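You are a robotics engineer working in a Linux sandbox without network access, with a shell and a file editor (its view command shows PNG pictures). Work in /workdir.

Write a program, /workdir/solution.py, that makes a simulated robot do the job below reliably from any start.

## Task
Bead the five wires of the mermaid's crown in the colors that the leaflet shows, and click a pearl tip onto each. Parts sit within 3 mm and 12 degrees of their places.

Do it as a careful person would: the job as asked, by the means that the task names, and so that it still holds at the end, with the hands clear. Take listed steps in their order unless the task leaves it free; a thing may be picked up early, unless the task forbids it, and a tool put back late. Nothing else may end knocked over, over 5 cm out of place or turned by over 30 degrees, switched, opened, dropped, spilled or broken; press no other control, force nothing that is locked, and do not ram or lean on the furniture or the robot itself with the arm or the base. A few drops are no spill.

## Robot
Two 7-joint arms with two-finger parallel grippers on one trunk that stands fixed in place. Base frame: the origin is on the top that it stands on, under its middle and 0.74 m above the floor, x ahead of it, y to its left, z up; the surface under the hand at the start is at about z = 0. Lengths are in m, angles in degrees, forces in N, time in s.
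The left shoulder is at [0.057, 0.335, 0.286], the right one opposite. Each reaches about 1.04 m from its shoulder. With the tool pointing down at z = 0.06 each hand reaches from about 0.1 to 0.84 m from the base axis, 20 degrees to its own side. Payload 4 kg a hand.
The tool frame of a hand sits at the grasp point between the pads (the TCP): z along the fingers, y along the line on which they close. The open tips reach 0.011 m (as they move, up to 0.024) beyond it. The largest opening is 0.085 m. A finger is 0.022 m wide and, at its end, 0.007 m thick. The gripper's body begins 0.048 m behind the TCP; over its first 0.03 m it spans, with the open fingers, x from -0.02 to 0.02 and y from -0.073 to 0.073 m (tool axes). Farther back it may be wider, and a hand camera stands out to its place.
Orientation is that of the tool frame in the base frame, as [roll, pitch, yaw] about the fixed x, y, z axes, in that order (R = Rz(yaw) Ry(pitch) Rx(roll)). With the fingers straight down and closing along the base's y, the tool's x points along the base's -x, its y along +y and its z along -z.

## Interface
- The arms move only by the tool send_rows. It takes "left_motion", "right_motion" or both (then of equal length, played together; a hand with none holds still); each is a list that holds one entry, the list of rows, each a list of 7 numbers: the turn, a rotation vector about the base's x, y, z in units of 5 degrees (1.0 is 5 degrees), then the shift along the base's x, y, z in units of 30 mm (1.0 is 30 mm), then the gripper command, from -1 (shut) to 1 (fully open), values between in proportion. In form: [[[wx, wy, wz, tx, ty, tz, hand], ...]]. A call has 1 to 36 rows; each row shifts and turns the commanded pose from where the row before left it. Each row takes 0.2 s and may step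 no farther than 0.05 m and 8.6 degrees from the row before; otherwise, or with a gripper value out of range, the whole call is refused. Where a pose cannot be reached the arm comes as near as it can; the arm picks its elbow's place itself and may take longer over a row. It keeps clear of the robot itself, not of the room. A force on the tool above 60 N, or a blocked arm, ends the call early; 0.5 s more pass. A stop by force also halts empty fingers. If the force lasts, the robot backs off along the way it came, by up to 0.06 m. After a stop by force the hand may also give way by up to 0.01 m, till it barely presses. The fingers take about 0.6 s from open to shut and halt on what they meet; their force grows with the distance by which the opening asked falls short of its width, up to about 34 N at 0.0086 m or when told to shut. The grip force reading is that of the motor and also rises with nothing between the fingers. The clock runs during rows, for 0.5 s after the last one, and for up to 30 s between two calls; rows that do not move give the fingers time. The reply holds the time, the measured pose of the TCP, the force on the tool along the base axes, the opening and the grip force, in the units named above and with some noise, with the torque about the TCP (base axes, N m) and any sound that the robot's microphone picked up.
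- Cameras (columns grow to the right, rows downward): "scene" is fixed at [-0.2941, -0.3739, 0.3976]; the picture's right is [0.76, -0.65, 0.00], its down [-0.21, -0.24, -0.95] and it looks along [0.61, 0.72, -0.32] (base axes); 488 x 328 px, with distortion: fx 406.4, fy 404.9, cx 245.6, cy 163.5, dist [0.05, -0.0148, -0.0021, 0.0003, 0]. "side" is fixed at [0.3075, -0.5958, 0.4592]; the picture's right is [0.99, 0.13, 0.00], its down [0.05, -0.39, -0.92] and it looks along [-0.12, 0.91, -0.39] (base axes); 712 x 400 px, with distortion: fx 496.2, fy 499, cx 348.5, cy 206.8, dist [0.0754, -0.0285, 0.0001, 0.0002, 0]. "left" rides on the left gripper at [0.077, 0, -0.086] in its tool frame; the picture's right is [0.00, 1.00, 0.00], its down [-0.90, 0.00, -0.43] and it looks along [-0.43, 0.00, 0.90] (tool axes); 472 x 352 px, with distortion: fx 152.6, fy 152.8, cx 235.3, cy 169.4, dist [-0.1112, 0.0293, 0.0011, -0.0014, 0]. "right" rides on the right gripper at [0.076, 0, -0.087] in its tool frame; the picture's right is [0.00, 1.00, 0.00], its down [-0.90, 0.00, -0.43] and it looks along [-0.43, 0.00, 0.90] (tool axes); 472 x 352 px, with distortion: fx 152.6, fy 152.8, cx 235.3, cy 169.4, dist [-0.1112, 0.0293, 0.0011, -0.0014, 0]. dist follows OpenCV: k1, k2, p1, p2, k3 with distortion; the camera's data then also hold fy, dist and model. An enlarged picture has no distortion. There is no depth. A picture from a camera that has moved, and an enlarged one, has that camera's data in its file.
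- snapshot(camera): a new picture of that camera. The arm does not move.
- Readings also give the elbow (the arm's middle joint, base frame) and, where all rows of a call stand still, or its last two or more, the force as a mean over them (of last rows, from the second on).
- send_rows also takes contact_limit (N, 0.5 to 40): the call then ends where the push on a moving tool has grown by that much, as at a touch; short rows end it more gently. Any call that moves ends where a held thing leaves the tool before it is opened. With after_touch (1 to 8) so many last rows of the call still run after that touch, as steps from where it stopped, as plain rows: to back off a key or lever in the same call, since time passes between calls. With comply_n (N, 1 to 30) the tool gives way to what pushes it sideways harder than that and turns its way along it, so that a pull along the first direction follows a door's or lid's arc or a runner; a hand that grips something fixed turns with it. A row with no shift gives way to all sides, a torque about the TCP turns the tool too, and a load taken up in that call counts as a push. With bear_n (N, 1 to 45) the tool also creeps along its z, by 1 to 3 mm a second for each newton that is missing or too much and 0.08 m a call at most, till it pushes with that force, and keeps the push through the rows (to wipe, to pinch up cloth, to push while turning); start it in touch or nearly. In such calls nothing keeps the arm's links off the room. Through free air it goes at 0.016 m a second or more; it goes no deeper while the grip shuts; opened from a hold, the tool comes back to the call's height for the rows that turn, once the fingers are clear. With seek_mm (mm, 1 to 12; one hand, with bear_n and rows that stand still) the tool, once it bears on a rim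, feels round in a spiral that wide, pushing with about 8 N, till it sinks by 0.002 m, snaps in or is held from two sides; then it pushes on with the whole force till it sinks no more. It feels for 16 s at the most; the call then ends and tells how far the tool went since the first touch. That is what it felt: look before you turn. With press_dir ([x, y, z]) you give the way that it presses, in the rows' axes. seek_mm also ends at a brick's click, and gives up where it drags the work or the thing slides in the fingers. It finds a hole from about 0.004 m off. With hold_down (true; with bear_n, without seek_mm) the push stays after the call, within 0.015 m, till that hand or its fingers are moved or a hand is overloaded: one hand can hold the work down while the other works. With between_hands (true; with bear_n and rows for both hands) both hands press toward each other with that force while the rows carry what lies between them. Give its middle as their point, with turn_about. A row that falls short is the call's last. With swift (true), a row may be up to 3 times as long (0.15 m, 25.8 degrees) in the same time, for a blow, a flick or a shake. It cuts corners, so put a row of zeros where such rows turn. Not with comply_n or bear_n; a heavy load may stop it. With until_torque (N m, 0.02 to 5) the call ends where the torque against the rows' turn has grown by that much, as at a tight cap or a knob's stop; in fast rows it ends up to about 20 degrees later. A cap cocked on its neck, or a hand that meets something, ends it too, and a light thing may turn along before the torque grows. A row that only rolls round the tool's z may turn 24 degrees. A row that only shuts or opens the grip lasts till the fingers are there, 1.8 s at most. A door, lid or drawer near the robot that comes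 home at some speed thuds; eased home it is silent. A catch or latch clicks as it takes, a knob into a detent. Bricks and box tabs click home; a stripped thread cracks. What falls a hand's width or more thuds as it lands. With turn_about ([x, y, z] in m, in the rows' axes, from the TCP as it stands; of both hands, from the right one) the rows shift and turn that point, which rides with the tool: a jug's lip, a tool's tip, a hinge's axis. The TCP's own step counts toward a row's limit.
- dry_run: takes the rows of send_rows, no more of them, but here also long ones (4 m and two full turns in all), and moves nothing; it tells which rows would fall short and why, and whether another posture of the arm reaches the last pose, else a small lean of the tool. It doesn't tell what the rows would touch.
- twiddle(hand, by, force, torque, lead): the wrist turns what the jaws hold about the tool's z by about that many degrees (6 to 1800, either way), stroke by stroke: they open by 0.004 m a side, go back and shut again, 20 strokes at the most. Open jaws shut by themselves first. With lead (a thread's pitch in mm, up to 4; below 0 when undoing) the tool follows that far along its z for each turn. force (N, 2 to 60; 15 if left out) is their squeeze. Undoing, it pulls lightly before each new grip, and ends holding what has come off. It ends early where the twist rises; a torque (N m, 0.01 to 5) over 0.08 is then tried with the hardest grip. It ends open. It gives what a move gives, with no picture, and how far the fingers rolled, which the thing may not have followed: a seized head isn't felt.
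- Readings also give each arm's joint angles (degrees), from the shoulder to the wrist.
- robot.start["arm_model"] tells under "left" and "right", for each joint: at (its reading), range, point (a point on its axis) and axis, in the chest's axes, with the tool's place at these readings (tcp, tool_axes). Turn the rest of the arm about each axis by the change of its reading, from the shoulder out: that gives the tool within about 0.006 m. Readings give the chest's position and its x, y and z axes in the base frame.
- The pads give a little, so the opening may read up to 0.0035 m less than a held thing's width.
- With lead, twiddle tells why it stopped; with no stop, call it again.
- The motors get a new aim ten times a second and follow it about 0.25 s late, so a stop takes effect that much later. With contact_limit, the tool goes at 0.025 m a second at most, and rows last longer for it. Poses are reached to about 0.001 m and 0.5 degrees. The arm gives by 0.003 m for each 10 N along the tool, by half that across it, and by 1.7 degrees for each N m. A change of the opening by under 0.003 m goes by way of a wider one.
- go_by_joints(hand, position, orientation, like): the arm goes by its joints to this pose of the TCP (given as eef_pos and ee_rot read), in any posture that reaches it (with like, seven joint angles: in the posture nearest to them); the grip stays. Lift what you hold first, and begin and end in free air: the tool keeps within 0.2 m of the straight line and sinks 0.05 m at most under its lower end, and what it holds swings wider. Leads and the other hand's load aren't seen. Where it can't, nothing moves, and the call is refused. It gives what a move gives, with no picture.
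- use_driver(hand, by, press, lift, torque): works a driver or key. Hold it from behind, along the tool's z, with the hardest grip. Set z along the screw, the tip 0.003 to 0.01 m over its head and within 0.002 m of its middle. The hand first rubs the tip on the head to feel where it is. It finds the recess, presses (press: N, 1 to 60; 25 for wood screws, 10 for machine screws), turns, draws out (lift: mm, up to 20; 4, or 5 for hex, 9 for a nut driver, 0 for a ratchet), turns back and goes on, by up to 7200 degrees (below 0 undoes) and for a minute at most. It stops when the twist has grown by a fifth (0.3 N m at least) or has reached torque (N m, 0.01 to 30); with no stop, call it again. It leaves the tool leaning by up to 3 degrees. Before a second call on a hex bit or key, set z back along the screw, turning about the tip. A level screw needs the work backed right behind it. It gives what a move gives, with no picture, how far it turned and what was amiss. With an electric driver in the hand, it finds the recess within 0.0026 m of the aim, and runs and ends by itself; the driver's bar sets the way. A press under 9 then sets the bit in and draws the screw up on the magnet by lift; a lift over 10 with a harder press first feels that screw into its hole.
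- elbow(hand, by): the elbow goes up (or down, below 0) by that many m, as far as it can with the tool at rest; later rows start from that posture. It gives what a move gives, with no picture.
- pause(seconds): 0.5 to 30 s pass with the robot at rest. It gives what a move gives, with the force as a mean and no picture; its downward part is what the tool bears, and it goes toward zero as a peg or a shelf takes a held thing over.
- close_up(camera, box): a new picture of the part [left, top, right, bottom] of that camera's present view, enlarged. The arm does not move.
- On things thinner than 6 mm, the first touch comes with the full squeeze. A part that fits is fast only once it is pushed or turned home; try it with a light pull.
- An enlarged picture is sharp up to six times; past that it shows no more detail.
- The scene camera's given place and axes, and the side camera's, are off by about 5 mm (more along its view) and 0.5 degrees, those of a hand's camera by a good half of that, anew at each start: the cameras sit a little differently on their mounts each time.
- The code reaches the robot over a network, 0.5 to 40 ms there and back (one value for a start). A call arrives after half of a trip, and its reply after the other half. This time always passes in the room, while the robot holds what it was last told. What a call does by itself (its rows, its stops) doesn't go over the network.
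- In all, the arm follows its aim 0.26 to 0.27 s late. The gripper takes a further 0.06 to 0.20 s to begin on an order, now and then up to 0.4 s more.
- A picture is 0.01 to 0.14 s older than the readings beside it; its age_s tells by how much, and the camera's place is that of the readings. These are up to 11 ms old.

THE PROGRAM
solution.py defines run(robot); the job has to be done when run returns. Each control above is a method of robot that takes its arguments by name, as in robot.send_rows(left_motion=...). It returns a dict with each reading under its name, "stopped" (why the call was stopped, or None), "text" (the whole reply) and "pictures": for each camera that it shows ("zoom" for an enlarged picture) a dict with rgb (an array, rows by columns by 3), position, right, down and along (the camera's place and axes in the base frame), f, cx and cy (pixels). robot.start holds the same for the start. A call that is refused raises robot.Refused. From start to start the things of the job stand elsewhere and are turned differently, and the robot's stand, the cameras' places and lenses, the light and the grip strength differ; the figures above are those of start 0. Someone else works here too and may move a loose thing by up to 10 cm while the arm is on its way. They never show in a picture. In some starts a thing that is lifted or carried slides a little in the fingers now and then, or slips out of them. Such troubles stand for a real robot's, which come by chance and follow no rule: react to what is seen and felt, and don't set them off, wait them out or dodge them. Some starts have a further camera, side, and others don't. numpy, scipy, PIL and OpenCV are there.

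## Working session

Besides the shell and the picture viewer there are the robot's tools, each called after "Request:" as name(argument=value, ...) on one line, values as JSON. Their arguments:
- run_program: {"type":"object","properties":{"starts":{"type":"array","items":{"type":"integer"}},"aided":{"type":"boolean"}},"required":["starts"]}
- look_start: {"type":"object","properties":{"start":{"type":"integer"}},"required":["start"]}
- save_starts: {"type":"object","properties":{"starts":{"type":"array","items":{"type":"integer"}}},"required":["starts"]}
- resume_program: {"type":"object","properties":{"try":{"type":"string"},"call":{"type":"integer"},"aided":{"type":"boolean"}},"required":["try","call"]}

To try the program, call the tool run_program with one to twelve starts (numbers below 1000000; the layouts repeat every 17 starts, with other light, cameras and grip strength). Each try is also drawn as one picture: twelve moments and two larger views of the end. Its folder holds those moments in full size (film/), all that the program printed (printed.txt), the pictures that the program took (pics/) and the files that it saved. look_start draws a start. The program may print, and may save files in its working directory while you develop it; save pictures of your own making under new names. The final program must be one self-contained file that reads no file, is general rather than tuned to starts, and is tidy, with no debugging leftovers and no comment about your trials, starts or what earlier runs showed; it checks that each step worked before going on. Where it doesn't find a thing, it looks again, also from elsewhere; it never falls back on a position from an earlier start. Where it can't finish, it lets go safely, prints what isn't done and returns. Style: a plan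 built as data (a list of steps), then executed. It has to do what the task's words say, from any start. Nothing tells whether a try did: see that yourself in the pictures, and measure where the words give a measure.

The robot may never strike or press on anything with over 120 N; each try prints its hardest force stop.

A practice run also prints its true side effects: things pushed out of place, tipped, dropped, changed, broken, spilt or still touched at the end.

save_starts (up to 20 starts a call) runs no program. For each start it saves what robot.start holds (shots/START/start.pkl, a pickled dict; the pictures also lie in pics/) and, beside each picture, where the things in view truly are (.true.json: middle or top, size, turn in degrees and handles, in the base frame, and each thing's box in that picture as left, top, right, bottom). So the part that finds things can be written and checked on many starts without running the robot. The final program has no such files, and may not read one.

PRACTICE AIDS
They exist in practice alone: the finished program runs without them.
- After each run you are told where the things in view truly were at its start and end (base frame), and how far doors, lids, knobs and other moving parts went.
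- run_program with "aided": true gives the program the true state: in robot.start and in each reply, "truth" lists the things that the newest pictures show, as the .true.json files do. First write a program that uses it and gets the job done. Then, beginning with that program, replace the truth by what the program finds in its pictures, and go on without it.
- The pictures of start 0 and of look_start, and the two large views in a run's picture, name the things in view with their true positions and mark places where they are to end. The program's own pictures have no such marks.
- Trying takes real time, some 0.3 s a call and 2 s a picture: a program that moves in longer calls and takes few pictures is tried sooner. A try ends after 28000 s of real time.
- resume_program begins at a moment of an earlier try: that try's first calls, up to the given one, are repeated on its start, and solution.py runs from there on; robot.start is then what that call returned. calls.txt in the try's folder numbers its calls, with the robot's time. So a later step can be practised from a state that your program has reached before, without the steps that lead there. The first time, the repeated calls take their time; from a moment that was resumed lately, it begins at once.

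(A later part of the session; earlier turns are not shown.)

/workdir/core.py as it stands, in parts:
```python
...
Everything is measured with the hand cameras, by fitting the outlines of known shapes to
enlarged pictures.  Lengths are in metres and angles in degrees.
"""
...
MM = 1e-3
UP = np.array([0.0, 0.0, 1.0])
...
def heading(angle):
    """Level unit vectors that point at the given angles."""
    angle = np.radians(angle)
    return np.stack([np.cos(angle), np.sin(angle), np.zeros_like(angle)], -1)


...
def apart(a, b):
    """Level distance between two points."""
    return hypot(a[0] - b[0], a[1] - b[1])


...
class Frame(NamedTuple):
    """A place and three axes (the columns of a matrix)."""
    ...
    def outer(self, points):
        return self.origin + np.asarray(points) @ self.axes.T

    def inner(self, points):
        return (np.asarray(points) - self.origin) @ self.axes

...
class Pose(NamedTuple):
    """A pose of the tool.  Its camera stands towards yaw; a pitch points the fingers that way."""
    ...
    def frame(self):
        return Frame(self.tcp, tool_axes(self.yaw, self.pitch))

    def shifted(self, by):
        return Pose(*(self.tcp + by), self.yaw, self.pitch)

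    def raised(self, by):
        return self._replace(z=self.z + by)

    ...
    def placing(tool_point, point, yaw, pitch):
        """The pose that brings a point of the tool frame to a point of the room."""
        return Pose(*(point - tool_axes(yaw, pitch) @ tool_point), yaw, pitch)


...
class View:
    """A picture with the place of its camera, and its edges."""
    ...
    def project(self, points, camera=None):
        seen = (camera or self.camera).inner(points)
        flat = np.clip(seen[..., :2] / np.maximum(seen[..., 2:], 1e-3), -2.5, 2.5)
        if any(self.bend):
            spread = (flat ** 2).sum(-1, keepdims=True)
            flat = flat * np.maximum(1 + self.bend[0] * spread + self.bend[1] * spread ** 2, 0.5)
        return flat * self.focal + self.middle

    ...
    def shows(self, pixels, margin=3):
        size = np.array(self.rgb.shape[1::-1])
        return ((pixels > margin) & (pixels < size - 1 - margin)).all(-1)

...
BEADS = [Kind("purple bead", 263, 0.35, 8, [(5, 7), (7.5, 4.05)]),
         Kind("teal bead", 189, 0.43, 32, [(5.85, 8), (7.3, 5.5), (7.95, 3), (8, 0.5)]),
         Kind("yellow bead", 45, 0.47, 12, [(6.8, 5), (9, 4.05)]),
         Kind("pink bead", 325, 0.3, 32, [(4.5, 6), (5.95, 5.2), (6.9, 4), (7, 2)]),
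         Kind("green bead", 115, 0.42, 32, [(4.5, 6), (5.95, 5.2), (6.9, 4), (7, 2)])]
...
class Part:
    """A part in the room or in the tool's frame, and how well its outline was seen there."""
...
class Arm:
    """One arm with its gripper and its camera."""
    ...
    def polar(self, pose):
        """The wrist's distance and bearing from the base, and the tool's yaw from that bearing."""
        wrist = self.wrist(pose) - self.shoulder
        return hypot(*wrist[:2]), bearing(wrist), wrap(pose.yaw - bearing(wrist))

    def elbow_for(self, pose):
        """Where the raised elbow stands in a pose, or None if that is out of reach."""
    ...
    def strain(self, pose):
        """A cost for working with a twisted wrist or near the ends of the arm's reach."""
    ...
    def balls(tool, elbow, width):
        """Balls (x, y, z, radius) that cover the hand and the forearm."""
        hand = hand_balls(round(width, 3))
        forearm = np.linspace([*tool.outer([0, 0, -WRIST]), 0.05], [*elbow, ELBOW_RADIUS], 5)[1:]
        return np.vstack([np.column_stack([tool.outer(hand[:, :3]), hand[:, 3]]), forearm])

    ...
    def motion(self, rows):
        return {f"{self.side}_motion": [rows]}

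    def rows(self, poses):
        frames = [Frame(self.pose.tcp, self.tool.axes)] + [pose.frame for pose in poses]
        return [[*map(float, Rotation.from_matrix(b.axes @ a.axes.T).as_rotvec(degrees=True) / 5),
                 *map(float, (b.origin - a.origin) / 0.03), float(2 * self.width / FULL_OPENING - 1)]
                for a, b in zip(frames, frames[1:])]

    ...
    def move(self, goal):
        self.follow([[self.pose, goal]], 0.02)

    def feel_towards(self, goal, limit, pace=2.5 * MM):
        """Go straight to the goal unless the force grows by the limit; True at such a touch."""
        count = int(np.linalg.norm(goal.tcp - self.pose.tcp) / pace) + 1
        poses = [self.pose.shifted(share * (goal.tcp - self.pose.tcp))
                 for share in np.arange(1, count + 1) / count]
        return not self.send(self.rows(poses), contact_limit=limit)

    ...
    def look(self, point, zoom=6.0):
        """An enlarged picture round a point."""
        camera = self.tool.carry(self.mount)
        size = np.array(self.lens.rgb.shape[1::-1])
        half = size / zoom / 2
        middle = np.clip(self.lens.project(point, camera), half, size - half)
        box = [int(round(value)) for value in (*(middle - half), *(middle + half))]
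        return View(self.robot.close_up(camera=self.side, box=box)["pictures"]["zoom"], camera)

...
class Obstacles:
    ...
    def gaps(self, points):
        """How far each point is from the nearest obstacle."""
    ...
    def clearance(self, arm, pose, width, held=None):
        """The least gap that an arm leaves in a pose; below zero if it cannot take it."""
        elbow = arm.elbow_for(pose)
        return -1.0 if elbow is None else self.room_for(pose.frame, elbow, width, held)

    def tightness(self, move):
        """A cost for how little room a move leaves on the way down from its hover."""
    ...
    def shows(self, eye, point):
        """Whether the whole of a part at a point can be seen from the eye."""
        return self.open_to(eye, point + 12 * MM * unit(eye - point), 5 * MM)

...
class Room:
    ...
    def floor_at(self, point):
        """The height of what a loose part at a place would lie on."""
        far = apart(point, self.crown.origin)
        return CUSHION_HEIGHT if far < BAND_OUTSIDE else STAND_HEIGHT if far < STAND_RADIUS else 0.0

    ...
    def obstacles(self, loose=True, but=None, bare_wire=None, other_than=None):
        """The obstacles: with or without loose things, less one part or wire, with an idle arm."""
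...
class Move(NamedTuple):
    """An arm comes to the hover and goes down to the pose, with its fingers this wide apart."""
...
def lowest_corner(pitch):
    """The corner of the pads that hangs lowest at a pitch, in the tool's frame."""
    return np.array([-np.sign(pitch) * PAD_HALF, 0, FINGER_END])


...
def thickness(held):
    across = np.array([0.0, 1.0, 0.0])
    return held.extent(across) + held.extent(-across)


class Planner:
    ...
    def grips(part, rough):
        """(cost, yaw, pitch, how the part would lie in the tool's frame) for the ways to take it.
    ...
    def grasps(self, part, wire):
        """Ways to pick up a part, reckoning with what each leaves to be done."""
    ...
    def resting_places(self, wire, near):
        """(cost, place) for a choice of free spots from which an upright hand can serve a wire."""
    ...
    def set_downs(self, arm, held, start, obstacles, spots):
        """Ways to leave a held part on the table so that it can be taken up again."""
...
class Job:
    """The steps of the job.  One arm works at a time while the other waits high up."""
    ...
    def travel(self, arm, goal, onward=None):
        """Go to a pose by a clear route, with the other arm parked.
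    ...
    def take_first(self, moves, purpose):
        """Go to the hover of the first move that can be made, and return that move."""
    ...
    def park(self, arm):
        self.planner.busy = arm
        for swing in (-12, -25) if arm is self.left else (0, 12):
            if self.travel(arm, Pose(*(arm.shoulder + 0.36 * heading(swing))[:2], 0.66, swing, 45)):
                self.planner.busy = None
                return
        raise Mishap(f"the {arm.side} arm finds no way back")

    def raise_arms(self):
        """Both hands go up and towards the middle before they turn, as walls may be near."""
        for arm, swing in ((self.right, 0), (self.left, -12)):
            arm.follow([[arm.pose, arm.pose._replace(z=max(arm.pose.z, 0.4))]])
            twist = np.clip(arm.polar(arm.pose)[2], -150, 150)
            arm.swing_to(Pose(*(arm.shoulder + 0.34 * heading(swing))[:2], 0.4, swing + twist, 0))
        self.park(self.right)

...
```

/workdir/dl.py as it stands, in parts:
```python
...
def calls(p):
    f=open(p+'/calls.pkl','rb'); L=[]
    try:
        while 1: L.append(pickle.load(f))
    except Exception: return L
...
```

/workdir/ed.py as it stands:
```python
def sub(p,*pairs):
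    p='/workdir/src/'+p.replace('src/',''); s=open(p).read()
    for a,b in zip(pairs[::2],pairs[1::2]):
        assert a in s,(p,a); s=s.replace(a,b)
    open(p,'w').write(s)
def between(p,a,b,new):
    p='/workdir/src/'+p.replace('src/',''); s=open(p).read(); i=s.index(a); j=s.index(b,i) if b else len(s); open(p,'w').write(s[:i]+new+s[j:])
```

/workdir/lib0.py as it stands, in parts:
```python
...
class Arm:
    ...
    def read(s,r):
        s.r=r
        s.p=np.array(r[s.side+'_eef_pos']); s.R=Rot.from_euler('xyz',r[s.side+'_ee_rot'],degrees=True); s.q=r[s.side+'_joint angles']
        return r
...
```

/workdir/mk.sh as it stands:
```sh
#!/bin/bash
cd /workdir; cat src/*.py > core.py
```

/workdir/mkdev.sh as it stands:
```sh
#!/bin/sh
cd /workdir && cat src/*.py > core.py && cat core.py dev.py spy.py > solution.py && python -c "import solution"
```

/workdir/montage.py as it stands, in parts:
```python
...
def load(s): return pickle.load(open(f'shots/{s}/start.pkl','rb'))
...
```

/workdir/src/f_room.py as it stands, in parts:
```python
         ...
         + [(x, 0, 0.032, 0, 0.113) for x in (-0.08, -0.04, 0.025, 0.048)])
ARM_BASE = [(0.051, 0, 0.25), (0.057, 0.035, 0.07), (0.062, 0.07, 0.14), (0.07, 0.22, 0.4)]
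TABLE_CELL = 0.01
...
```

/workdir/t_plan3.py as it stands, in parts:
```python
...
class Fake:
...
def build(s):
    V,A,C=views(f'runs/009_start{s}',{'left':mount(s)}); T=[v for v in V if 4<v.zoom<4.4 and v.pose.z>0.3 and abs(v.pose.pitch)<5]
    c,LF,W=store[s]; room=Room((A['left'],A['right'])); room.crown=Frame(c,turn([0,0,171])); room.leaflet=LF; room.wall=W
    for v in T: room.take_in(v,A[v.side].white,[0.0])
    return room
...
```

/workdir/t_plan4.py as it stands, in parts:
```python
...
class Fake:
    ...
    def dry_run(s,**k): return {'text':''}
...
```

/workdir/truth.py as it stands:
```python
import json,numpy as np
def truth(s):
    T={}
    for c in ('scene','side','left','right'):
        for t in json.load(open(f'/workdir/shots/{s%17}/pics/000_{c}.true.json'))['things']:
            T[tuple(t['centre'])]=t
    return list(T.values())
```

```bash
cd /workdir && cp solution.py final_v2.py && cat t_plan3.py; sed -n 1,30p t_plan4.py | cut -c1-200; awk '$2>95 && $2<175' runs/027_start217/calls.txt | awk '{printf "%s:%s ", $1, substr($4,1,4)}'
```

```text
from t_leaf import *
from truth import truth
import time,sys,copy
store=pickle.load(open('v/leaf.pkl','rb'))
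K={k.name:k for k in BEADS+[PEARL_TIP]}
PAT=[(0,0),(1,1),(2,2),(3,1),(4,0),(1,2),(2,1),(3,2),(1,0),(2,2),(3,0),(2,3)]
PAT=[(w,BEADS[k]) for w,k in PAT]+[(w,PEARL_TIP) for w in range(5)]
class Fake:
    Refused=KeyError
    def __init__(s,start):
        s.start=start; s.L={a:Linkage(start['arm_model'][a]) for a in('left','right')}
        s.q={a:np.array(start[a+'_joint angles'],float) for a in s.L}; s.op={a:0.085 for a in s.L}; s.t=0; s.leaps=0; s.log=[]
    def reply(s):
        r={'stopped':None,'text':''}
        for a,L in s.L.items():
            t,p,_=L.place(s.q[a]); r.update({a+'_eef_pos':t.origin,a+'_ee_rot':Rotation.from_matrix(t.axes).as_euler('xyz',degrees=True),a+'_opening':s.op[a],a+'_elbow':p[3],a+'_joint angles':s.q[a]})
        return r
    def dry_run(s,**k): return {'text':''}
    def send_rows(s,**k):
        for a,L in s.L.items():
            for row in k.get(a+'_motion',[[]])[0]:
                t=L.place(s.q[a])[0]; row=np.array(row)
                for h in (.5,1): s.q[a]=L.approach(s.q[a],Frame(t.origin+h*row[3:6]*.03,turn(h*row[:3]*5)@t.axes))
                s.op[a]=(row[6]+1)*.0425; s.t+=.2; s.log.append((a,s.q[a]))
        s.t+=.5
        return s.reply()
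    def go_by_joints(s,hand,position,orientation,like):
        s.t+=1+abs(np.array(like)-s.q[hand]).max()/60; s.q[hand]=np.array(like); s.leaps+=1
        return s.reply()
def build(s):
    V,A,C=views(f'runs/009_start{s}',{'left':mount(s)}); T=[v for v in V if 4<v.zoom<4.4 and v.pose.z>0.3 and abs(v.pose.pitch)<5]
    c,LF,W=store[s]; room=Room((A['left'],A['right'])); room.crown=Frame(c,turn([0,0,171])); room.leaflet=LF; room.wall=W
    for v in T: room.take_in(v,A[v.side].white,[0.0])
    return room
rng=np.random.default_rng(int(sys.argv[1]))
base={'A':build(0),'B':build(4),'3':build(3)}
import core
def tr(job,a,p,o=None):
    n=a.robot.leaps; ok=_tr(job,a,p,o)
    if not ok: job.note.append(f'NO{a.side[0]}{np.round(p,2)}')
    elif a.robot.leaps>n: job.note.append('^')
    return ok
_tr=Job.travel; Job.travel=tr
for s in map(int,sys.argv[2:]) if len(sys.argv)>2 else range(17):
    b=base['3' if s==3 else 'B' if s in(4,5,7,13,14) else 'A']
    rb=Fake(pickle.load(open(f'shots/{s}/start.pkl','rb'))); J=Job(rb); J.note=[]; room=J.room; P=J.planner
    def flush():
        o=''.join(J.note); J.note.clear(); return o
    t0=time.time(); J.raise_arms(); J.travel(J.left,LOOKOUTS[0]); out=['init'+flush()]
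    room.leaflet,room.wall=b.leaflet,b.wall
    def cal(arm):
        middle=np.array([*b.crown.origin[:2],.05]); bp=np.array([0,0,17*MM]); sight=unit(bp-arm.mount.origin); n=0
        for twist,pitch,far in CROWN_VIEWS:
            pose=Pose.placing(bp+far*sight,middle,bearing(middle-arm.shoulder)+twist,pitch)
            n+=bool(arm.strain(pose)<np.inf and J.travel(arm,pose))
        arm.calibrated=True; room.crown=b.crown; out.append(f'cal{n}'+flush())
    cal(J.left); c=room.crown.origin; J.travel(J.left,Pose(c[0]+.05,c[1]-.03,.38,0,25))
    for tile in TILES:
        if tile[1]<0 and not J.right.calibrated: cal(J.right)
        J.take_first(P.overlooks(c+tile),'x')
    out.append('survey'+flush()); room.coloured,room.bare=b.coloured,b.bare
    room.parts=[p for p in b.parts if p.kind.name[:2]=='gr']+[Part(K[t['name']],Frame(np.array(t['centre']),turn(t['tilt']*heading(rng.uniform(0,360))) if t['tilt']>8 else np.eye(3))) for t in truth(s) if t['name'] in K]
    for w,k in PAT:
        c=[p for p in room.parts if p.kind is k]
        if not c: room.stacks[w].append(k); continue
        part=J.seek(k); o=f'{k.name[:2]}'
        try:
          for it in range(4):
            g=next(P.grasps(part,w),None)
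            if not g: o+=f'!NOGRASP{part.middle[:2]}'; room.parts.remove(part); break
            a=g.arm; V=[]
            for n in range(2):
                m=J.take_first(P.vantages(a,part.middle,V,room.obstacles(but=part)),'vant')
                v=Rb(); v.camera=m.pose.frame.carry(a.mount); V.append(v)
            g=J.take_first(P.grasps(part,w),'grasp'); a=g.arm; a.move(g.pose)
            room.parts.remove(part); a.held=g.held; a.width=thickness(g.held); a.move(g.hover)
            m=J.take_first(P.outlets(a,g.held,w,a.pose,room.obstacles(),P.resting_places(w,a.pose)),'outlet')
            a.move(m.pose); a.held=None; a.width=m.width; a.move(m.hover)
            if not a.linkage.allows(a.joints): o+='!LIM'
            o+=flush()+f'{a.side[0].upper()}{g.pose.pitch:.0f}'+('' if m.onto_wire else f'>{m.pose.pitch:.0f}T{g.held.carried_by(m.pose.frame).tilt:.0f}>')+(f'({g.cost:.1f})' if g.cost>3 else '')
            if m.onto_wire: break
            q=g.held.carried_by(m.pose.frame); part=Part(k,Frame(q.middle*[1,1,0]+UP*k.height/2,np.eye(3)) if q.tilt<30 else q.frame,2.0); room.parts.append(part)
        except Mishap as e:
            o+=flush()+'!!'+str(e); a.held=None
            if part in room.parts: room.parts.remove(part)
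        room.stacks[w].append(k); out.append(o)
    J.withdraw(); out.append('end'+flush())
    print(s,f'{time.time()-t0:.0f}s sim{rb.t:.0f}',' '.join(out),flush=True)
from t_leaf import *
from truth import truth
import time,sys,copy
store=pickle.load(open('v/leaf.pkl','rb'))
K={k.name:k for k in BEADS+[PEARL_TIP]}
PAT=[(0,0),(1,1),(2,2),(3,1),(4,0),(1,2),(2,1),(3,2),(1,0),(2,2),(3,0),(2,3)]
PAT=[(w,BEADS[k]) for w,k in PAT]+[(w,PEARL_TIP) for w in range(5)]
class Fake:
    Refused=KeyError
    def __init__(s,start):
        s.start=start; s.L={a:Linkage(start['arm_model'][a]) for a in('left','right')}
        s.q={a:np.array(start[a+'_joint angles'],float) for a in s.L}; s.op={a:0.085 for a in s.L}; s.t=0; s.leaps=0; s.log=[]
    def reply(s):
        r={'stopped':None,'text':''}
        for a,L in s.L.items():
            t,p,_=L.place(s.q[a]); r.update({a+'_eef_pos':t.origin,a+'_ee_rot':Rotation.from_matrix(t.axes).as_euler('xyz',degrees=True),a+'_opening':s.op[a],a+'_elbow':p[3],a+'_joint angles':s.q[a]})
        return r
    def dry_run(s,**k): return {'text':''}
    def send_rows(s,**k):
        for a,L in s.L.items():
            for row in k.get(a+'_motion',[[]])[0]:
                t=L.place(s.q[a])[0]; row=np.array(row)
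                for h in (.5,1): s.q[a]=L.approach(s.q[a],Frame(t.origin+h*row[3:6]*.03,turn(h*row[:3]*5)@t.axes))
                s.op[a]=(row[6]+1)*.0425; s.t+=.2; s.log.append((a,s.q[a]))
        s.t+=.5
        return s.reply()
    def go_by_joints(s,hand,position,orientation,like):
        s.t+=1+abs(np.array(like)-s.q[hand]).max()/60; s.q[hand]=np.array(like); s.leaps+=1
        return s.reply()
def build(s):
61:send 62:dry_ 63:send 64:clos 65:dry_ 66:send 67:clos 68:dry_ 69:send 70:clos 71:dry_ 72:send 73:clos 74:dry_ 75:send 76:clos 77:go_b 78:go_b 79:dry_ 80:send 81:clos 82:dry_ 83:send 84:clos 85:dry_ 86:send 87:clos 88:clos 89:dry_ 90:send 91:clos 92:clos 93:dry_ 94:send 95:clos 96:clos 97:go_b 98:go_b 99:dry_ 100:send 101:go_b 102:go_b 103:dry_ 104:send 105:clos 106:send 107:go_b 108:dry_ 109:send 110:clos 111:go_b 112:dry_ 113:send 114:clos 
```

```bash
cd /workdir && python - <<'E'
s=open('t_plan3.py').read()
open('t_base.py','w').write(s[:s.index("rng=np.random")]+'''
import os
if os.path.exists('v/rooms.pkl'): RB=pickle.load(open('v/rooms.pkl','rb'))
else:
    RB={}
    for n,s in (('A',0),('B',4),('3',3)):
        b=build(s); RB[n]=dict(crown=tuple(b.crown),leaflet=tuple(b.leaflet),wall=tuple(b.wall),coloured=b.coloured,bare=b.bare)
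    pickle.dump(RB,open('v/rooms.pkl','wb'))
def fresh(s):
    b=RB['3' if s==3 else 'B' if s in(4,5,7,13,14) else 'A']
    rb=Fake(pickle.load(open(f'shots/{s}/start.pkl','rb'))); J=Job(rb); room=J.room
    J.raise_arms(); J.park(J.left)
    room.crown,room.leaflet,room.wall=(Frame(*b[k]) for k in('crown','leaflet','wall')); room.coloured,room.bare=b['coloured'],b['bare']
    J.left.calibrated=J.right.calibrated=True
    return J
''')
E
cat > t_one.py <<'E'
from t_base import *
J=fresh(13); room=J.room; P=J.planner
part=Part(BEADS[0],Frame(np.array([0.12,-0.325,0.007]),np.eye(3))); room.parts=[part]
print([np.round(a.shoulder,3) for a in J.arms])
G=list(islice(P.grasps(part,0),100)); print(len(G))
for g in G[:8]: print(g.arm.side,np.round(g.pose,3),round(g.cost,2),g.rough,round(g.width,3), round(room.obstacles(but=part,other_than=g.arm).clearance(g.arm,g.pose,g.width),4),round(room.obstacles(other_than=g.arm).clearance(g.arm,g.hover,g.width),4))
try: g=J.take_first(P.grasps(part,0),'x'); print('ok',g.arm.side,g.pose)
except Mishap as e: print(e)
E
time python t_one.py; python - <<'E'
import re
L=[l.split() for l in open('/workdir/runs/027_start217/calls.txt')]
print(' '.join(f'{l[0]}:{l[3][:4]}' for l in L[113:150]))
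E
```

```text
[array([0.06 , 0.33 , 0.286]), array([ 0.06 , -0.33 ,  0.286])]
0
there is no clear way to x
114:clos 115:send 116:send 117:send 118:clos 119:send 120:send 121:send 122:send 123:send 124:dry_ 125:send 126:clos 127:send 128:go_b 129:dry_ 130:send 131:clos 132:dry_ 133:send 134:clos 135:send 136:send 137:go_b 138:go_b 139:dry_ 140:send 141:dry_ 142:send 143:clos 144:clos 145:dry_ 146:send 147:go_b 148:go_b 149:go_b 150:go_b
real	0m17.353s
user	0m16.989s
sys	0m0.484s
```

```bash
cd /workdir && cat > t_one.py <<'E'
from t_base import *
J=fresh(13); room=J.room; P=J.planner
part=Part(BEADS[0],Frame(np.array([0.12,-0.325,0.007]),np.eye(3))); room.parts=[part]
ob=room.obstacles(but=part); R=[]
for cost,yaw,pitch,held in P.grips(part,True):
    pose=Pose.placing(held.middle,part.middle,yaw,pitch)
    for a in J.arms:
        if a.elbow_for(pose) is None: continue
        w=thickness(held)+4*MM
        c=ob.clearance(a,pose,w)
        if c>-0.012:
            b=Arm.balls(pose.frame,a.elbow_for(pose),w); g=ob.gaps(b[:,:3])-b[:,3]; i=np.argmin(g)
            R.append((round(c*1e3,1),a.side[0],yaw,pitch,np.round(held.middle*1e3).tolist(),round(a.strain(pose),2),round(a.polar(pose)[2]),np.round(pose.frame.inner(b[i,:3])*1e3).tolist(),round(g[i]*1e3,1)))
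R.sort(reverse=True); seen=set()
for r in R:
    k=(r[1],r[2],r[3]//10)
    if k not in seen and len(seen)<22: seen.add(k); print(*r)
E
python t_one.py
```

```text
-1.5 r 180 55 [-6.0, 0.0, 21.0] inf 179 [8.0, -13.0, 20.0] -1.5
-1.7 r 195 60 [-6.0, 0.0, 21.0] inf -178 [8.0, 13.0, 21.0] -1.7
-1.7 l 195 60 [-6.0, 0.0, 21.0] 0.49 -105 [8.0, 13.0, 21.0] -1.7
-2.2 r 180 60 [-6.0, 0.0, 21.0] inf 179 [-0.0, -44.0, -56.0] -2.2
-2.8 r 195 55 [-6.0, 0.0, 21.0] inf -178 [8.0, 13.0, 20.0] -2.8
-2.8 l 195 55 [-6.0, 0.0, 21.0] 0.48 -104 [8.0, 13.0, 20.0] -2.8
-3.0 l 0 -30 [3.0, 0.0, 22.0] 0.23 71 [-41.0, 0.0, -96.0] -3.0
-3.7 r 180 45 [-6.0, 0.0, 21.0] inf 179 [80.0, 0.0, -100.0] -3.7
-3.7 l 180 45 [-6.0, 0.0, 21.0] 1.39 -114 [80.0, 0.0, -100.0] -3.7
-4.0 l 15 -30 [3.0, 0.0, 22.0] 0.32 85 [-8.0, -13.0, 20.0] -4.0
-4.5 r 0 -40 [6.0, 0.0, 21.0] 0.57 -1 [-8.0, 13.0, 20.0] -4.5
-4.5 l 0 -40 [6.0, 0.0, 21.0] 0.64 68 [-8.0, 13.0, 20.0] -4.5
-4.9 r 210 60 [-6.0, 0.0, 21.0] inf -176 [8.0, 13.0, 20.0] -4.9
-4.9 r 195 45 [-6.0, 0.0, 21.0] inf -178 [8.0, 13.0, 20.0] -4.9
-4.9 r 165 55 [-6.0, 0.0, 21.0] inf 176 [8.0, -13.0, 20.0] -4.9
-4.9 l 210 60 [-6.0, 0.0, 21.0] 0.37 -91 [8.0, 13.0, 20.0] -4.9
-4.9 l 195 45 [-6.0, 0.0, 21.0] 0.45 -100 [8.0, 13.0, 20.0] -4.9
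-5.8 r 15 -40 [6.0, 0.0, 21.0] 0.59 2 [-8.0, -13.0, 20.0] -5.8
-5.8 l 15 -40 [6.0, 0.0, 21.0] 0.3 82 [-8.0, -13.0, 20.0] -5.8
-6.0 r 210 55 [-6.0, 0.0, 21.0] inf -175 [8.0, 13.0, 20.0] -6.0
-6.0 l 210 55 [-6.0, 0.0, 21.0] 0.35 -89 [8.0, 13.0, 20.0] -6.0
-7.0 r 165 45 [-6.0, 0.0, 21.0] inf 176 [8.0, -13.0, 21.0] -7.0
```

```bash
cd /workdir && cat > t_cov.py <<'E'
from t_base import *
s=int(sys.argv[1]); J=fresh(s); room=J.room; P=J.planner
kind=BEADS[0]; G=[g for g in P.grips(Part(kind,Frame(np.zeros(3),np.eye(3))),True) if g[2] in(0,15,-15,30,-30,45,-40,55,60)]
G.sort(key=lambda g:g[0]); ob=room.obstacles(); fixed=room.obstacles(loose=False); c=room.crown.origin
last=[]
def ok(p):
    for n,g in enumerate(last+G):
        cost,yaw,pitch,held=g
        pose=Pose.placing(held.middle,p,yaw,pitch)
        for a in J.arms:
            if a.strain(pose)<np.inf:
                f=pose.frame.axes[:,2]
                for hover in ([pose.raised(.03)] if abs(pitch)<=20 else [pose.shifted(.03*f/f[2])]):
                    if ob.tightness(Move(0,a,pose,hover,thickness(held)+4*MM))<np.inf:
                        last[:]=[g]+[x for x in last if x is not g][:20]; return True
    return False
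for x in np.arange(0.64,-0.09,-0.02):
    row=''
    for y in np.arange(c[1]+0.48,c[1]-0.45,-0.01):
        p=np.array([x,y,0.]); p[2]=room.floor_at(p)+0.007
        row+='#' if ob.gaps(p)<0.003 and not room.floor_at(p) else ('.' if ok(p) else 'X')
    print('%5.2f'%x,row,flush=True)
E
(timeout 560 python t_cov.py 13 > /tmp/covB.txt &) ; timeout 560 python t_cov.py 0 > /tmp/covA.txt; sleep 5; cat /tmp/covA.txt; echo; cat /tmp/covB.txt
```

```text
 0.64 ####X..........................X###########################################XXXX##############
 0.62 ####X.........................X############################################XXXX.X....XXXXXX##
 0.60 ###X..........................X############################################XXX.........XXXX##
 0.58 ###X..........................X###########################################XXX...........XXX##
 0.56 ###...........................############################################XX............XXX##
 0.54 ##X..........................X############################################XX............XX###
 0.52 ##X...........................###########################################XX.............XX###
 0.50 #X......................................XX###############################X..............XX###
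 0.48 #X...................................................XX##################...............X####
 0.46 #..................................................................X####................X####
 0.44 X.......................................................................................X####
 0.42 X.......................................................................................#####
 0.40 ........................................................................................XXXX#
 0.38 .......................................................................................XXXXX#
 0.36 .........................................X#...........#............................##XXXXXXX#
 0.34 .......................................###.............X..........................####...X###
 0.32 ........................................X#.............###............................X..####
 0.30 ...........................................X...........X#.............................XXXXX##
 0.28 ...........................................#.X.....X.#...........................X###XXXXXXX#
 0.26 ..............................................#...#..............................X####...####
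 0.24 ....................................................................................XXXXXXX##
 0.22 ................................................................................X....XXXXXXX#
 0.20 ................................................................................####...####XX
 0.18 ...................................................................................X...####XX
 0.16 ........................................................................................XXXXX
 0.14 ...........................................................................................XX
 0.12 ..................................XXXXX.....................................................X
 0.10 ................................X########X...................................................
 0.08 ...............................X##########X........................XX##XX....................
 0.06 ...............................X##########X.......................X######X...................
 0.04 ...............................X##########X......................X########X..................
 0.02 ................................X########XX....................XX##########XX................
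-0.00 .................................XXXXXXXXXX....................X############X................
-0.02 ...................................XXXXXXX....................XXX##########XXX...............
-0.04 ...................................XXXX.......................XXX##########XXX...............
-0.06 .............................................................XXXX##########XXXX..............
-0.08 .....................................X..X....................XXXXX########XXXXX..............

 0.64 ####X.........................XX###########################################XX################
 0.62 ###X..........................X############################################XXXX.X..XXXXXX####
 0.60 ###X..........................X###########################################XXXX.........XXXX##
 0.58 ###X.........................X############################################XXX...........XXX##
 0.56 ##X..........................X############################################XX............XX###
 0.54 ##X..........................X###########################################XX.............XX###
 0.52 ##.............................##########################################XX.............XX###
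 0.50 #X........................................X##############################X..............X####
 0.48 #X..................................................XX##################X...............X####
 0.46 #................................................................#######...............XX####
 0.44 X.......................................................................................#####
 0.42 X......................................................................................X#####
 0.40 ........................................................................................#####
 0.38 .....................................................................................XXXX####
 0.36 .........................................X#.X.......X.#...........................###XXXXXXX#
 0.34 .......................................###.............X..........................####..X####
 0.32 ........................................X#.............###..........................XXX..####
 0.30 ...........................................X...........X#............................XXXXX###
 0.28 ...........................................#.X.....X.#...........................####XXXXXXX#
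 0.26 ..............................................#...#..............................#####XXX####
 0.24 .................................................................................X##XXXXX####
 0.22 .................................................................................X.XXXXXXXXX#
 0.20 .................................................................................###XXX####X#
 0.18 ................................................................................X##X..X####XX
 0.16 .................................................................................XXXXXXXX#XXX
 0.14 .................................................................................XXXXXXXXXXXX
 0.12 ......XXXX................................................................XXXXXXXXXXXXXXXXXXX
 0.10 XXXXX#######X.........................................................X#######XXXXX.XXXXXXXXX
 0.08 XXXX##########.........................X###X.........................X##########XX...XXXXX.XX
 0.06 XXX###########X......................X#######X......................X###########XX...XXXXXXXX
 0.04 XXXX##########X......................X########X.....................XX##########X..X...XXXXX.
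 0.02 XXXXX#######XX.....................X###########XX....................XX#######XX........XXX..
-0.00 XXXXXXXXXXXXXX....................XX############X....................XXXXXXXXXX.......XX.X...
-0.02 XXXXXXXXXXXXXX....................XX###########XXX....................XXXXXXX..........XX....
-0.04 XXXXXXXXXXX.......................XXX##########XXX.......................XXXX........XX......
-0.06 XXXXXX...........................XXXX##########XXX....................................X......
-0.08 X...........X....................XXXX#########XXXXX....................X.....................
```

```bash
cd /workdir && cp core.py solution.py && cat >> solution.py <<'E'


def run(robot):
    job = Job(robot); job.raise_arms(); room = job.room
    L, R = job.arms
    def probe(arm, centre, way, yaw, pitch, start):
        arm.width = 0.019
        p = np.array([*centre[:2], 0]) + start * heading(way) + 0.002 * UP
        pose = Pose.placing(lowest_corner(pitch), p, yaw, pitch)
        if not job.travel(arm, pose):
            print('no route', arm.side, way, yaw, pitch); return
        goal = pose.shifted(-0.045 * heading(way))
        d = robot.dry_run(**arm.motion(arm.rows([pose.shifted(-k * 0.002 * heading(way)) for k in range(1, 26)])))['text']
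        t = arm.feel_towards(goal, 2, 1 * MM)
        ob = room.obstacles(other_than=arm); b = Arm.balls(arm.tool, arm.elbow, arm.width); g = ob.gaps(b[:, :3]) - b[:, 3]; i = np.argmin(g)
        print(arm.side, way, yaw, pitch, 'touch', t, 'lowcorner r %.1f' % (apart(arm.tool.outer(lowest_corner(pitch)), centre) / MM), 'short %.1f' % (apart(arm.pose, goal) / MM),
              'model gap %.1f' % (g[i] / MM), np.round(arm.tool.inner(b[i, :3]) / MM), d[:150].replace('\n', ' '))
        arm.look(np.array([*centre[:2], 0]) + 0.05 * heading(way), 3.0)
        arm.move(pose)
    probe(L, R.shoulder, 15, 195, 55, 0.09)
    probe(L, R.shoulder, 15, 15, -30, 0.105)
    probe(L, np.zeros(3), 30, 210, 58, 0.10)
    probe(L, np.zeros(3), 70, 250, 50, 0.10)
    probe(R, R.shoulder, 0, 0, -40, 0.10)
E
```

```text
(no output)
```

Request:
run_program(starts=[13])

```text
start 13: the program ran to its end; ended at 80 s after 35 calls; force stops 0; side effects: none; picture: runs/028_start13/film.png
truly, at the start (base frame, m): purple bead middle [0.167, -0.375, 0.007], turned 73.0 degrees; teal bead middle [0.315, 0.256, 0.008], turned 44.0 degrees; yellow bead middle [0.174, -0.296, 0.005], turned 150.0 degrees; purple bead middle [0.358, -0.296, 0.007], turned -89.0 degrees; yellow bead middle [0.514, 0.211, 0.005], turned -132.0 degrees; teal bead middle [0.204, 0.031, 0.008], turned -2.0 degrees; yellow bead middle [0.176, 0.061, 0.005], turned -81.0 degrees; pink bead middle [0.239, 0.057, 0.006], turned 100.0 degrees; teal bead middle [0.304, -0.273, 0.013], turned 169.0 degrees; yellow bead middle [0.316, -0.35, 0.005], turned -42.0 degrees; purple bead middle [0.176, -0.001, 0.007], turned -176.0 degrees; purple bead middle [0.194, 0.271, 0.007], turned -26.0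 degrees; pearl tip middle [0.546, 0.197, 0.009], turned 127.0 degrees; pearl tip middle [0.141, -0.016, 0.009], turned -145.0 degrees; pearl tip middle [0.332, 0.082, 0.014], turned 95.0 degrees; pearl tip middle [0.462, -0.358, 0.009], turned 134.0 degrees
truly, at the end (base frame, m): purple bead middle [0.167, -0.375, 0.007], turned 73.0 degrees; teal bead middle [0.315, 0.256, 0.008], turned 44.0 degrees; yellow bead middle [0.174, -0.296, 0.005], turned 150.0 degrees; purple bead middle [0.358, -0.296, 0.007], turned -89.0 degrees; yellow bead middle [0.514, 0.211, 0.005], turned -132.0 degrees; teal bead middle [0.204, 0.031, 0.008], turned -2.0 degrees; yellow bead middle [0.176, 0.061, 0.005], turned -81.0 degrees; pink bead middle [0.239, 0.057, 0.006], turned 100.0 degrees; teal bead middle [0.304, -0.273, 0.013], turned 169.0 degrees; yellow bead middle [0.316, -0.35, 0.005], turned -42.0 degrees; purple bead middle [0.176, -0.001, 0.007], turned -176.0 degrees; purple bead middle [0.194, 0.271, 0.007], turned -26.0 degrees; pearl tip middle [0.546, 0.197, 0.009], turned 127.0 degrees; pearl tip middle [0.141, -0.016, 0.009], turned -145.0 degrees; pearl tip middle [0.332, 0.082, 0.014], turned 95.0 degrees; pearl tip middle [0.462, -0.358, 0.009], turned 134.0 degrees
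left 15 195 55 touch False lowcorner r 53.0 short 8.2 model gap -8.1 [  8. -13.  21.] every row is in reach
left 15 15 -30 touch False lowcorner r 65.0 short 5.1 model gap -4.0 [-41.   0. -96.] every row is in reach
no route left 30 210 58
no route left 70 250 50
right 0 0 -40 touch False lowcorner r 60.4 short 5.3 model gap -4.9 [ -8. -13.  21.] every row is in reach
```

```bash
cd /workdir && cp final_v2.py solution.py; ls runs/028_start13/pics | grep png | tr '\n' ' '; python - <<'E'
import cv2,numpy as np,glob
F=sorted(glob.glob('/workdir/runs/028_start13/pics/*zoom.png'))
cv2.imwrite('/tmp/m.png',np.hstack([cv2.resize(np.clip(cv2.imread(f)*1.5,0,255).astype(np.uint8),(472,352)) for f in F]))
E
```

```text
000_left.png 000_right.png 000_scene.png 000_side.png 019_zoom.png 028_zoom.png 045_zoom.png 
```

View /tmp/m.png

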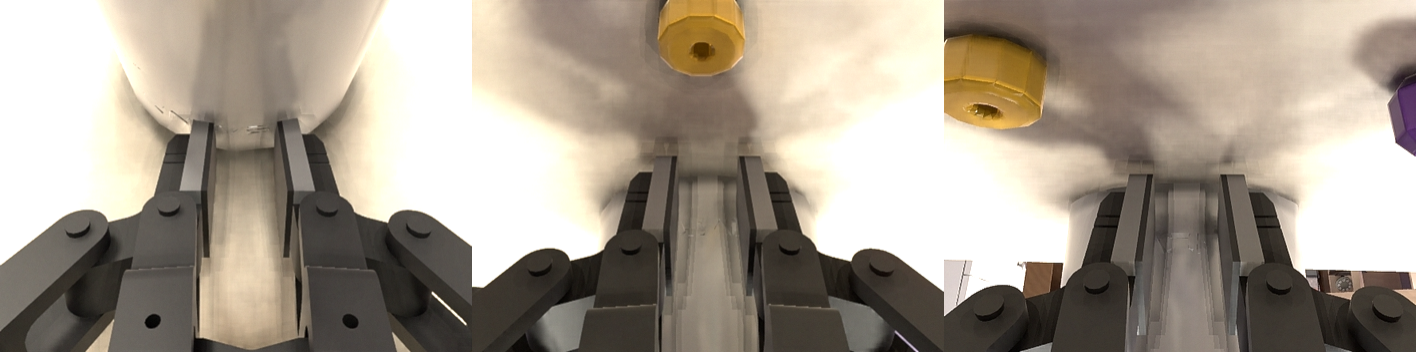

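```bash
cd /workdir && python - <<'E'
from ed import sub
sub('src/f_room.py','ARM_BASE = [(0.051, 0, 0.25), (0.057, 0.035, 0.07), (0.062, 0.07, 0.14), (0.07, 0.22, 0.4)]','ARM_BASE = [(0.047, 0, 0.25), (0.054, 0.035, 0.07), (0.059, 0.07, 0.14), (0.07, 0.22, 0.4)]')
E
./mk.sh; cat > t_one.py <<'E'
from t_base import *
for s,p in ((13,(0.12,-0.325)),(13,(0.11,-0.295)),(13,(0.115,-0.36)),(0,(0.12,0.33)),(0,(0.10,0.285)),(0,(0.11,0.37))):
    J=fresh(s); room=J.room; P=J.planner
    part=Part(BEADS[0],Frame(np.array([*p,0.007]),np.eye(3))); room.parts=[part]
    G=list(islice(P.grasps(part,0),100)); print(p,'r %.0f'%(min(apart(a.shoulder,p) for a in J.arms)*1e3),len(G),end=' ')
    try:
        g=J.take_first(P.grasps(part,0),'x'); print('ok',g.arm.side,np.round(g.pose,3),g.rough,end=' ')
        a=g.arm; a.move(g.pose); room.parts=[]; a.held=g.held; a.width=thickness(g.held); a.move(g.hover)
        spots=P.resting_places(2,a.pose); m=J.take_first(P.set_downs(a,a.held,a.pose,room.obstacles(),spots),'free'); print('down',np.round(m.pose,2))
    except Mishap as e: print(e)
E
time python t_one.py
```

```text
(0.12, -0.325) r 60 14 ok right [  0.129  -0.325   0.027   0.    -40.   ] False down [  0.19  -0.28   0.03   0.   -40.  ]
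(0.11, -0.295) r 61 26 ok right [  0.118  -0.29    0.027  30.    -40.   ] False down [  0.17  -0.26   0.03  30.   -40.  ]
(0.115, -0.36) r 63 0 there is no clear way to x
(0.12, 0.33) r 60 6 ok left [  0.129   0.33    0.027   0.    -40.   ] False down [  0.15   0.32   0.03   0.   -40.  ]
(0.1, 0.285) r 60 18 ok left [  0.107   0.278   0.027 315.    -40.   ] False down [  0.14   0.25   0.03 300.   -40.  ]
(0.11, 0.37) r 64 12 ok left [  0.117   0.377   0.027  45.    -40.   ] False down [  0.19   0.3    0.03  30.   -40.  ]
real	0m36.909s
user	0m36.883s
sys	0m0.150s
```

```bash
cd /workdir && ./mkdev.sh && grep -n "^INJECT" solution.py
```

```text
2071:INJECT=False
```

Request:
run_program(starts=[217,208], aided=true)

```text
start 217: the program ran to its end; ended at 826 s after 540 calls; force stops 0; side effects: none; picture: runs/029_start217/film.png
truly, at the start (base frame, m): purple bead middle [0.167, -0.375, 0.007], turned 73.0 degrees; teal bead middle [0.315, 0.256, 0.008], turned 44.0 degrees; yellow bead middle [0.174, -0.296, 0.005], turned 150.0 degrees; purple bead middle [0.358, -0.296, 0.007], turned -89.0 degrees; yellow bead middle [0.514, 0.211, 0.005], turned -132.0 degrees; teal bead middle [0.204, 0.031, 0.008], turned -2.0 degrees; yellow bead middle [0.176, 0.061, 0.005], turned -81.0 degrees; pink bead middle [0.239, 0.057, 0.006], turned 100.0 degrees; teal bead middle [0.304, -0.273, 0.013], turned 169.0 degrees; yellow bead middle [0.316, -0.35, 0.005], turned -42.0 degrees; purple bead middle [0.176, -0.001, 0.007], turned -176.0 degrees; purple bead middle [0.194, 0.271, 0.007], turned -26.0 degrees; pearl tip middle [0.546, 0.197, 0.009], turned 127.0 degrees; pearl tip middle [0.141, -0.016, 0.009], turned -145.0 degrees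; pearl tip middle [0.332, 0.082, 0.014], turned 95.0 degrees; pearl tip middle [0.462, -0.358, 0.009], turned 134.0 degrees
truly, at the end (base frame, m): purple bead middle [0.321, -0.018, 0.047], turned 16.0 degrees; teal bead middle [0.282, -0.093, 0.048], turned -18.0 degrees; yellow bead middle [0.291, -0.031, 0.061], turned 89.0 degrees; purple bead middle [0.281, -0.093, 0.073], turned -88.0 degrees; yellow bead middle [0.281, -0.093, 0.061], turned -163.0 degrees; teal bead middle [0.291, -0.031, 0.048], turned -46.0 degrees; pink bead middle [0.276, -0.06, 0.082], turned 101.0 degrees; yellow bead middle [0.276, -0.06, 0.071], turned -55.0 degrees; purple bead middle [0.29, -0.031, 0.073], turned -144.0 degrees; purple bead middle [0.306, -0.114, 0.047], turned -55.0 degrees; pearl tip middle [0.281, -0.093, 0.088], turned 66.0 degrees; pearl tip middle [0.276, -0.06, 0.096], turned -173.0 degrees; pearl tip middle [0.321, -0.017, 0.063], turned 128.0 degrees; pearl tip middle [0.306, -0.115, 0.063], turned 164.0 degrees; pearl tip middle [0.291, -0.031, 0.089], turned -3.0 degrees
The crown is finished.

start 208: the program ran to its end; ended at 869 s after 613 calls; force stops 0; side effects: none; picture: runs/029_start208/film.png
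truly, at the start (base frame, m): purple bead middle [0.2, -0.155, 0.007], turned -53.0 degrees; teal bead middle [0.458, 0.249, 0.008], turned -137.0 degrees; yellow bead middle [0.37, -0.38, 0.005], turned -69.0 degrees; yellow bead middle [0.136, 0.073, 0.005], turned -65.0 degrees; teal bead middle [0.253, 0.014, 0.008], turned 95.0 degrees; yellow bead middle [0.182, -0.071, 0.005], turned 40.0 degrees; pink bead middle [0.178, -0.006, 0.006], turned 28.0 degrees; teal bead middle [0.151, -0.109, 0.008], turned 154.0 degrees; yellow bead middle [0.097, -0.114, 0.005], turned 129.0 degrees; purple bead middle [0.45, 0.175, 0.012], turned 134.0 degrees; purple bead middle [0.242, 0.211, 0.007], turned -146.0 degrees; pearl tip middle [0.49, 0.223, 0.009], turned -94.0 degrees; pearl tip middle [0.211, 0.263, 0.009], turned 46.0 degrees; pearl tip middle [0.334, 0.229, 0.009], turned 28.0 degrees; pearl tip middle [0.137, -0.156, 0.009], turned 90.0 degrees; pearl tip middle [0.13, -0.03, 0.009], turned -115.0 degrees
truly, at the end (base frame, m): purple bead middle [0.293, -0.03, 0.073], turned -61.0 degrees; teal bead middle [0.276, -0.058, 0.058], turned 128.0 degrees; yellow bead middle [0.276, -0.058, 0.071], turned -73.0 degrees; yellow bead middle [0.293, -0.029, 0.061], turned -73.0 degrees; teal bead middle [0.282, -0.092, 0.048], turned 93.0 degrees; yellow bead middle [0.282, -0.092, 0.061], turned 37.0 degrees; pink bead middle [0.276, -0.059, 0.082], turned 23.0 degrees; teal bead middle [0.293, -0.029, 0.048], turned 150.0 degrees; yellow bead middle [0.277, -0.058, 0.045], turned 132.0 degrees; purple bead middle [0.306, -0.115, 0.047], turned 107.0 degrees; purple bead middle [0.323, -0.017, 0.047], turned -172.0 degrees; pearl tip middle [0.49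, 0.223, 0.009], turned -94.0 degrees; pearl tip middle [0.293, -0.03, 0.088], turned 46.0 degrees; pearl tip middle [0.306, -0.114, 0.063], turned 58.0 degrees; pearl tip middle [0.323, -0.017, 0.063], turned 164.0 degrees; pearl tip middle [0.277, -0.059, 0.096], turned -100.0 degrees
Mishap in 'mount a purple bead on wire 1': the purple bead has been moved.
Mishap in 'mount a purple bead on wire 1': the purple bead has been moved.
Mishap in 'mount a purple bead on wire 1': the purple bead is not where it was.
Mishap in 'mount a purple bead on wire 4': the purple bead is not where it was.
Mishap in 'mount a purple bead on wire 4': the purple bead is not where it was.
Giving up 'mount a purple bead on wire 4': no purple bead is to be found.
Not done: mount a purple bead on wire 4; mount a pearl tip on wire 4.
```

```bash
cd /workdir && grep -n "purple bead wire 0" runs/029_start208/out.txt | head -1; awk '/purple bead wire 0/{f=1} f&&/teal bead wire 1/{exit} f' runs/029_start208/out.txt | grep "measure_part\|seen\|!!\|take_first\|survey" | sed 's/  */ /g' | cut -c1-185; echo ...; awk '/purple bead wire 3/{f=1} f' runs/029_start208/out.txt | grep "measure_part\|!!" | head -5| sed 's/  */ /g' | cut -c1-185
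```

```text
45:[94 135s] mount ======== purple bead wire 0
[100 143s] measure_part 2 views purple bead at [ 34.7 -199.2 6.6] ax [0. 0. 1.] s0.79 tilt 0 moved [-1.6 -0. -1.4] truth purple bead err [-0.3 -0.2 -0.4]
[102 148s] take_first the purple bead: cost 2.22 (0.036 -0.196 0.028 y60 p-32) w25 wire=False
 seen purple bead at [ 34.7 -197.7 7.1] ax [-0. -0. 1.] s0.01 off [-0. 1.5 0.5] truth purple bead err [ 7.7 79.3 0.1]
[103 148s] !! check_place Mishap('the purple bead has been moved')
[104 150s] !! take_first Mishap('there is no clear way to look over the table')
[110 156s] measure_part 2 views purple bead at [ 199.9 -154.5 6.8] ax [0. 0. 1.] s0.71 tilt 0 moved [-0.9 -0. -1.2] truth purple bead err [-0.1 0.5 -0.2]
[112 159s] take_first the purple bead: cost 0.87 (0.200 -0.154 0.028 y15 p-16) w25 wire=False
 seen purple bead at [ 199.3 -154.5 6.7] ax [ 0.01 -0.04 1. ] s0.72 off [-0.6 0. -0.1] truth purple bead err [-0.7 0.5 -0.3]
[113 159s] !! check_place Mishap('the purple bead has been moved')
[118 164s] survey ['gr', 'gr', 'pe', 'pe', 'pe', 'pe', 'pe', 'pi', 'pu', 'pu', 'pu', 'pu', 'te', 'te', 'te', 'ye', 'ye', 'ye', 'ye']
[132 188s] measure_part 2 views purple bead at [ 26.7 -205.8 10.8] ax [0. 0. 1.] s0.02 tilt 0 moved [-8.1 -6.7 4.2] truth yellow bead err [-70.3 -91.8 5.8]
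[132 188s] !! inspect Mishap('the purple bead is not where it was')
[133 194s] !! take_first Mishap('there is no clear way to look over the table')
[147 215s] measure_part 2 views purple bead at [241.6 211.3 6.5] ax [0. 0. 1.] s0.72 tilt 0 moved [-0.6 0.5 -1.5] truth purple bead err [-0.4 0.3 -0.5]
[149 219s] take_first the purple bead: cost 0.36 (0.242 0.211 0.026 y60 p0) w25 wire=False
 seen purple bead at [241.4 209.8 5.9] ax [-0.02 -0.05 1. ] s0.78 off [-0.2 -1.4 -0.7] truth purple bead err [-0.6 -1.2 -1.1]
[156 229s] take_first put down the purple bead: cost 0.25 (0.322 -0.016 0.065 y60 p-0) w21 wire=True
 seen purple bead at [321.1 -16. 48.2] ax [ 0. -0.02 1. ] s0.83 off [-0.4 0.3 1.2] truth purple bead err [0.1 0. 1.2]
 seen purple bead at [321.1 -16.2 47. ] ax [-0.02 -0. 1. ] s0.75 off [-0.8 0. 0. ] truth purple bead err [ 0.1 -0.2 -0. ]
...
[395 564s] measure_part 2 views purple bead at [ 37.8 -193. 11.2] ax [0. 0. 1.] s0.02 tilt 0 moved [3. 6.2 4.6] truth pearl tip err [-99.2 -37. 2.2]
[395 564s] !! inspect Mishap('the purple bead is not where it was')
[396 568s] !! take_first Mishap('there is no clear way to look over the table')
[402 576s] measure_part 2 views purple bead at [ 30.3 -196.9 2.1] ax [0. 0. 1.] s0.02 tilt 0 moved [-4.4 2.3 -4.5] truth pearl tip err [-106.7 -40.9 -6.9]
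[402 576s] !! inspect Mishap('the purple bead is not where it was')
```

```bash
cd /workdir && cat > /tmp/v.py <<'E'
import sys; sys.path.insert(0,'/workdir')
import pickle,numpy as np,cv2,core
f=open('/workdir/runs/029_start208/calls.pkl','rb'); out=[]; i=-1
P=np.array([0.027,-0.277,0.007])
try:
    while 1:
        n,k,r=pickle.load(f); i+=1
        if i>103 and n=='close_up':
            v=core.View(r['pictures']['zoom']); p=v.project(P)
            if v.shows(p,-20) and v.camera.inner(P)[2]>0:
                im=np.clip(v.rgb[...,::-1]*1.3,0,255).astype(np.uint8).copy(); cv2.circle(im,tuple(p.astype(int)),22,(0,0,255),1); cv2.putText(im,str(i),(5,20),0,.7,(0,255,255),2); out.append(cv2.resize(im,(472,352))); print(i,k['camera'],np.round(v.camera.origin,2),p.astype(int),end='; ')
except EOFError: pass
out=(out+[np.zeros((352,472,3),np.uint8)]*3)[:3]
cv2.imwrite('/tmp/m.png',np.hstack(out))
E
python /tmp/v.py
```

```text
167 right [0.45 0.02 0.16] [390 328]; 430 right [ 0.25 -0.26  0.43] [110 300]; 431 right [ 0.25 -0.26  0.43] [412 301]; 504 right [0.39 0.01 0.2 ] [292 291]; 
```

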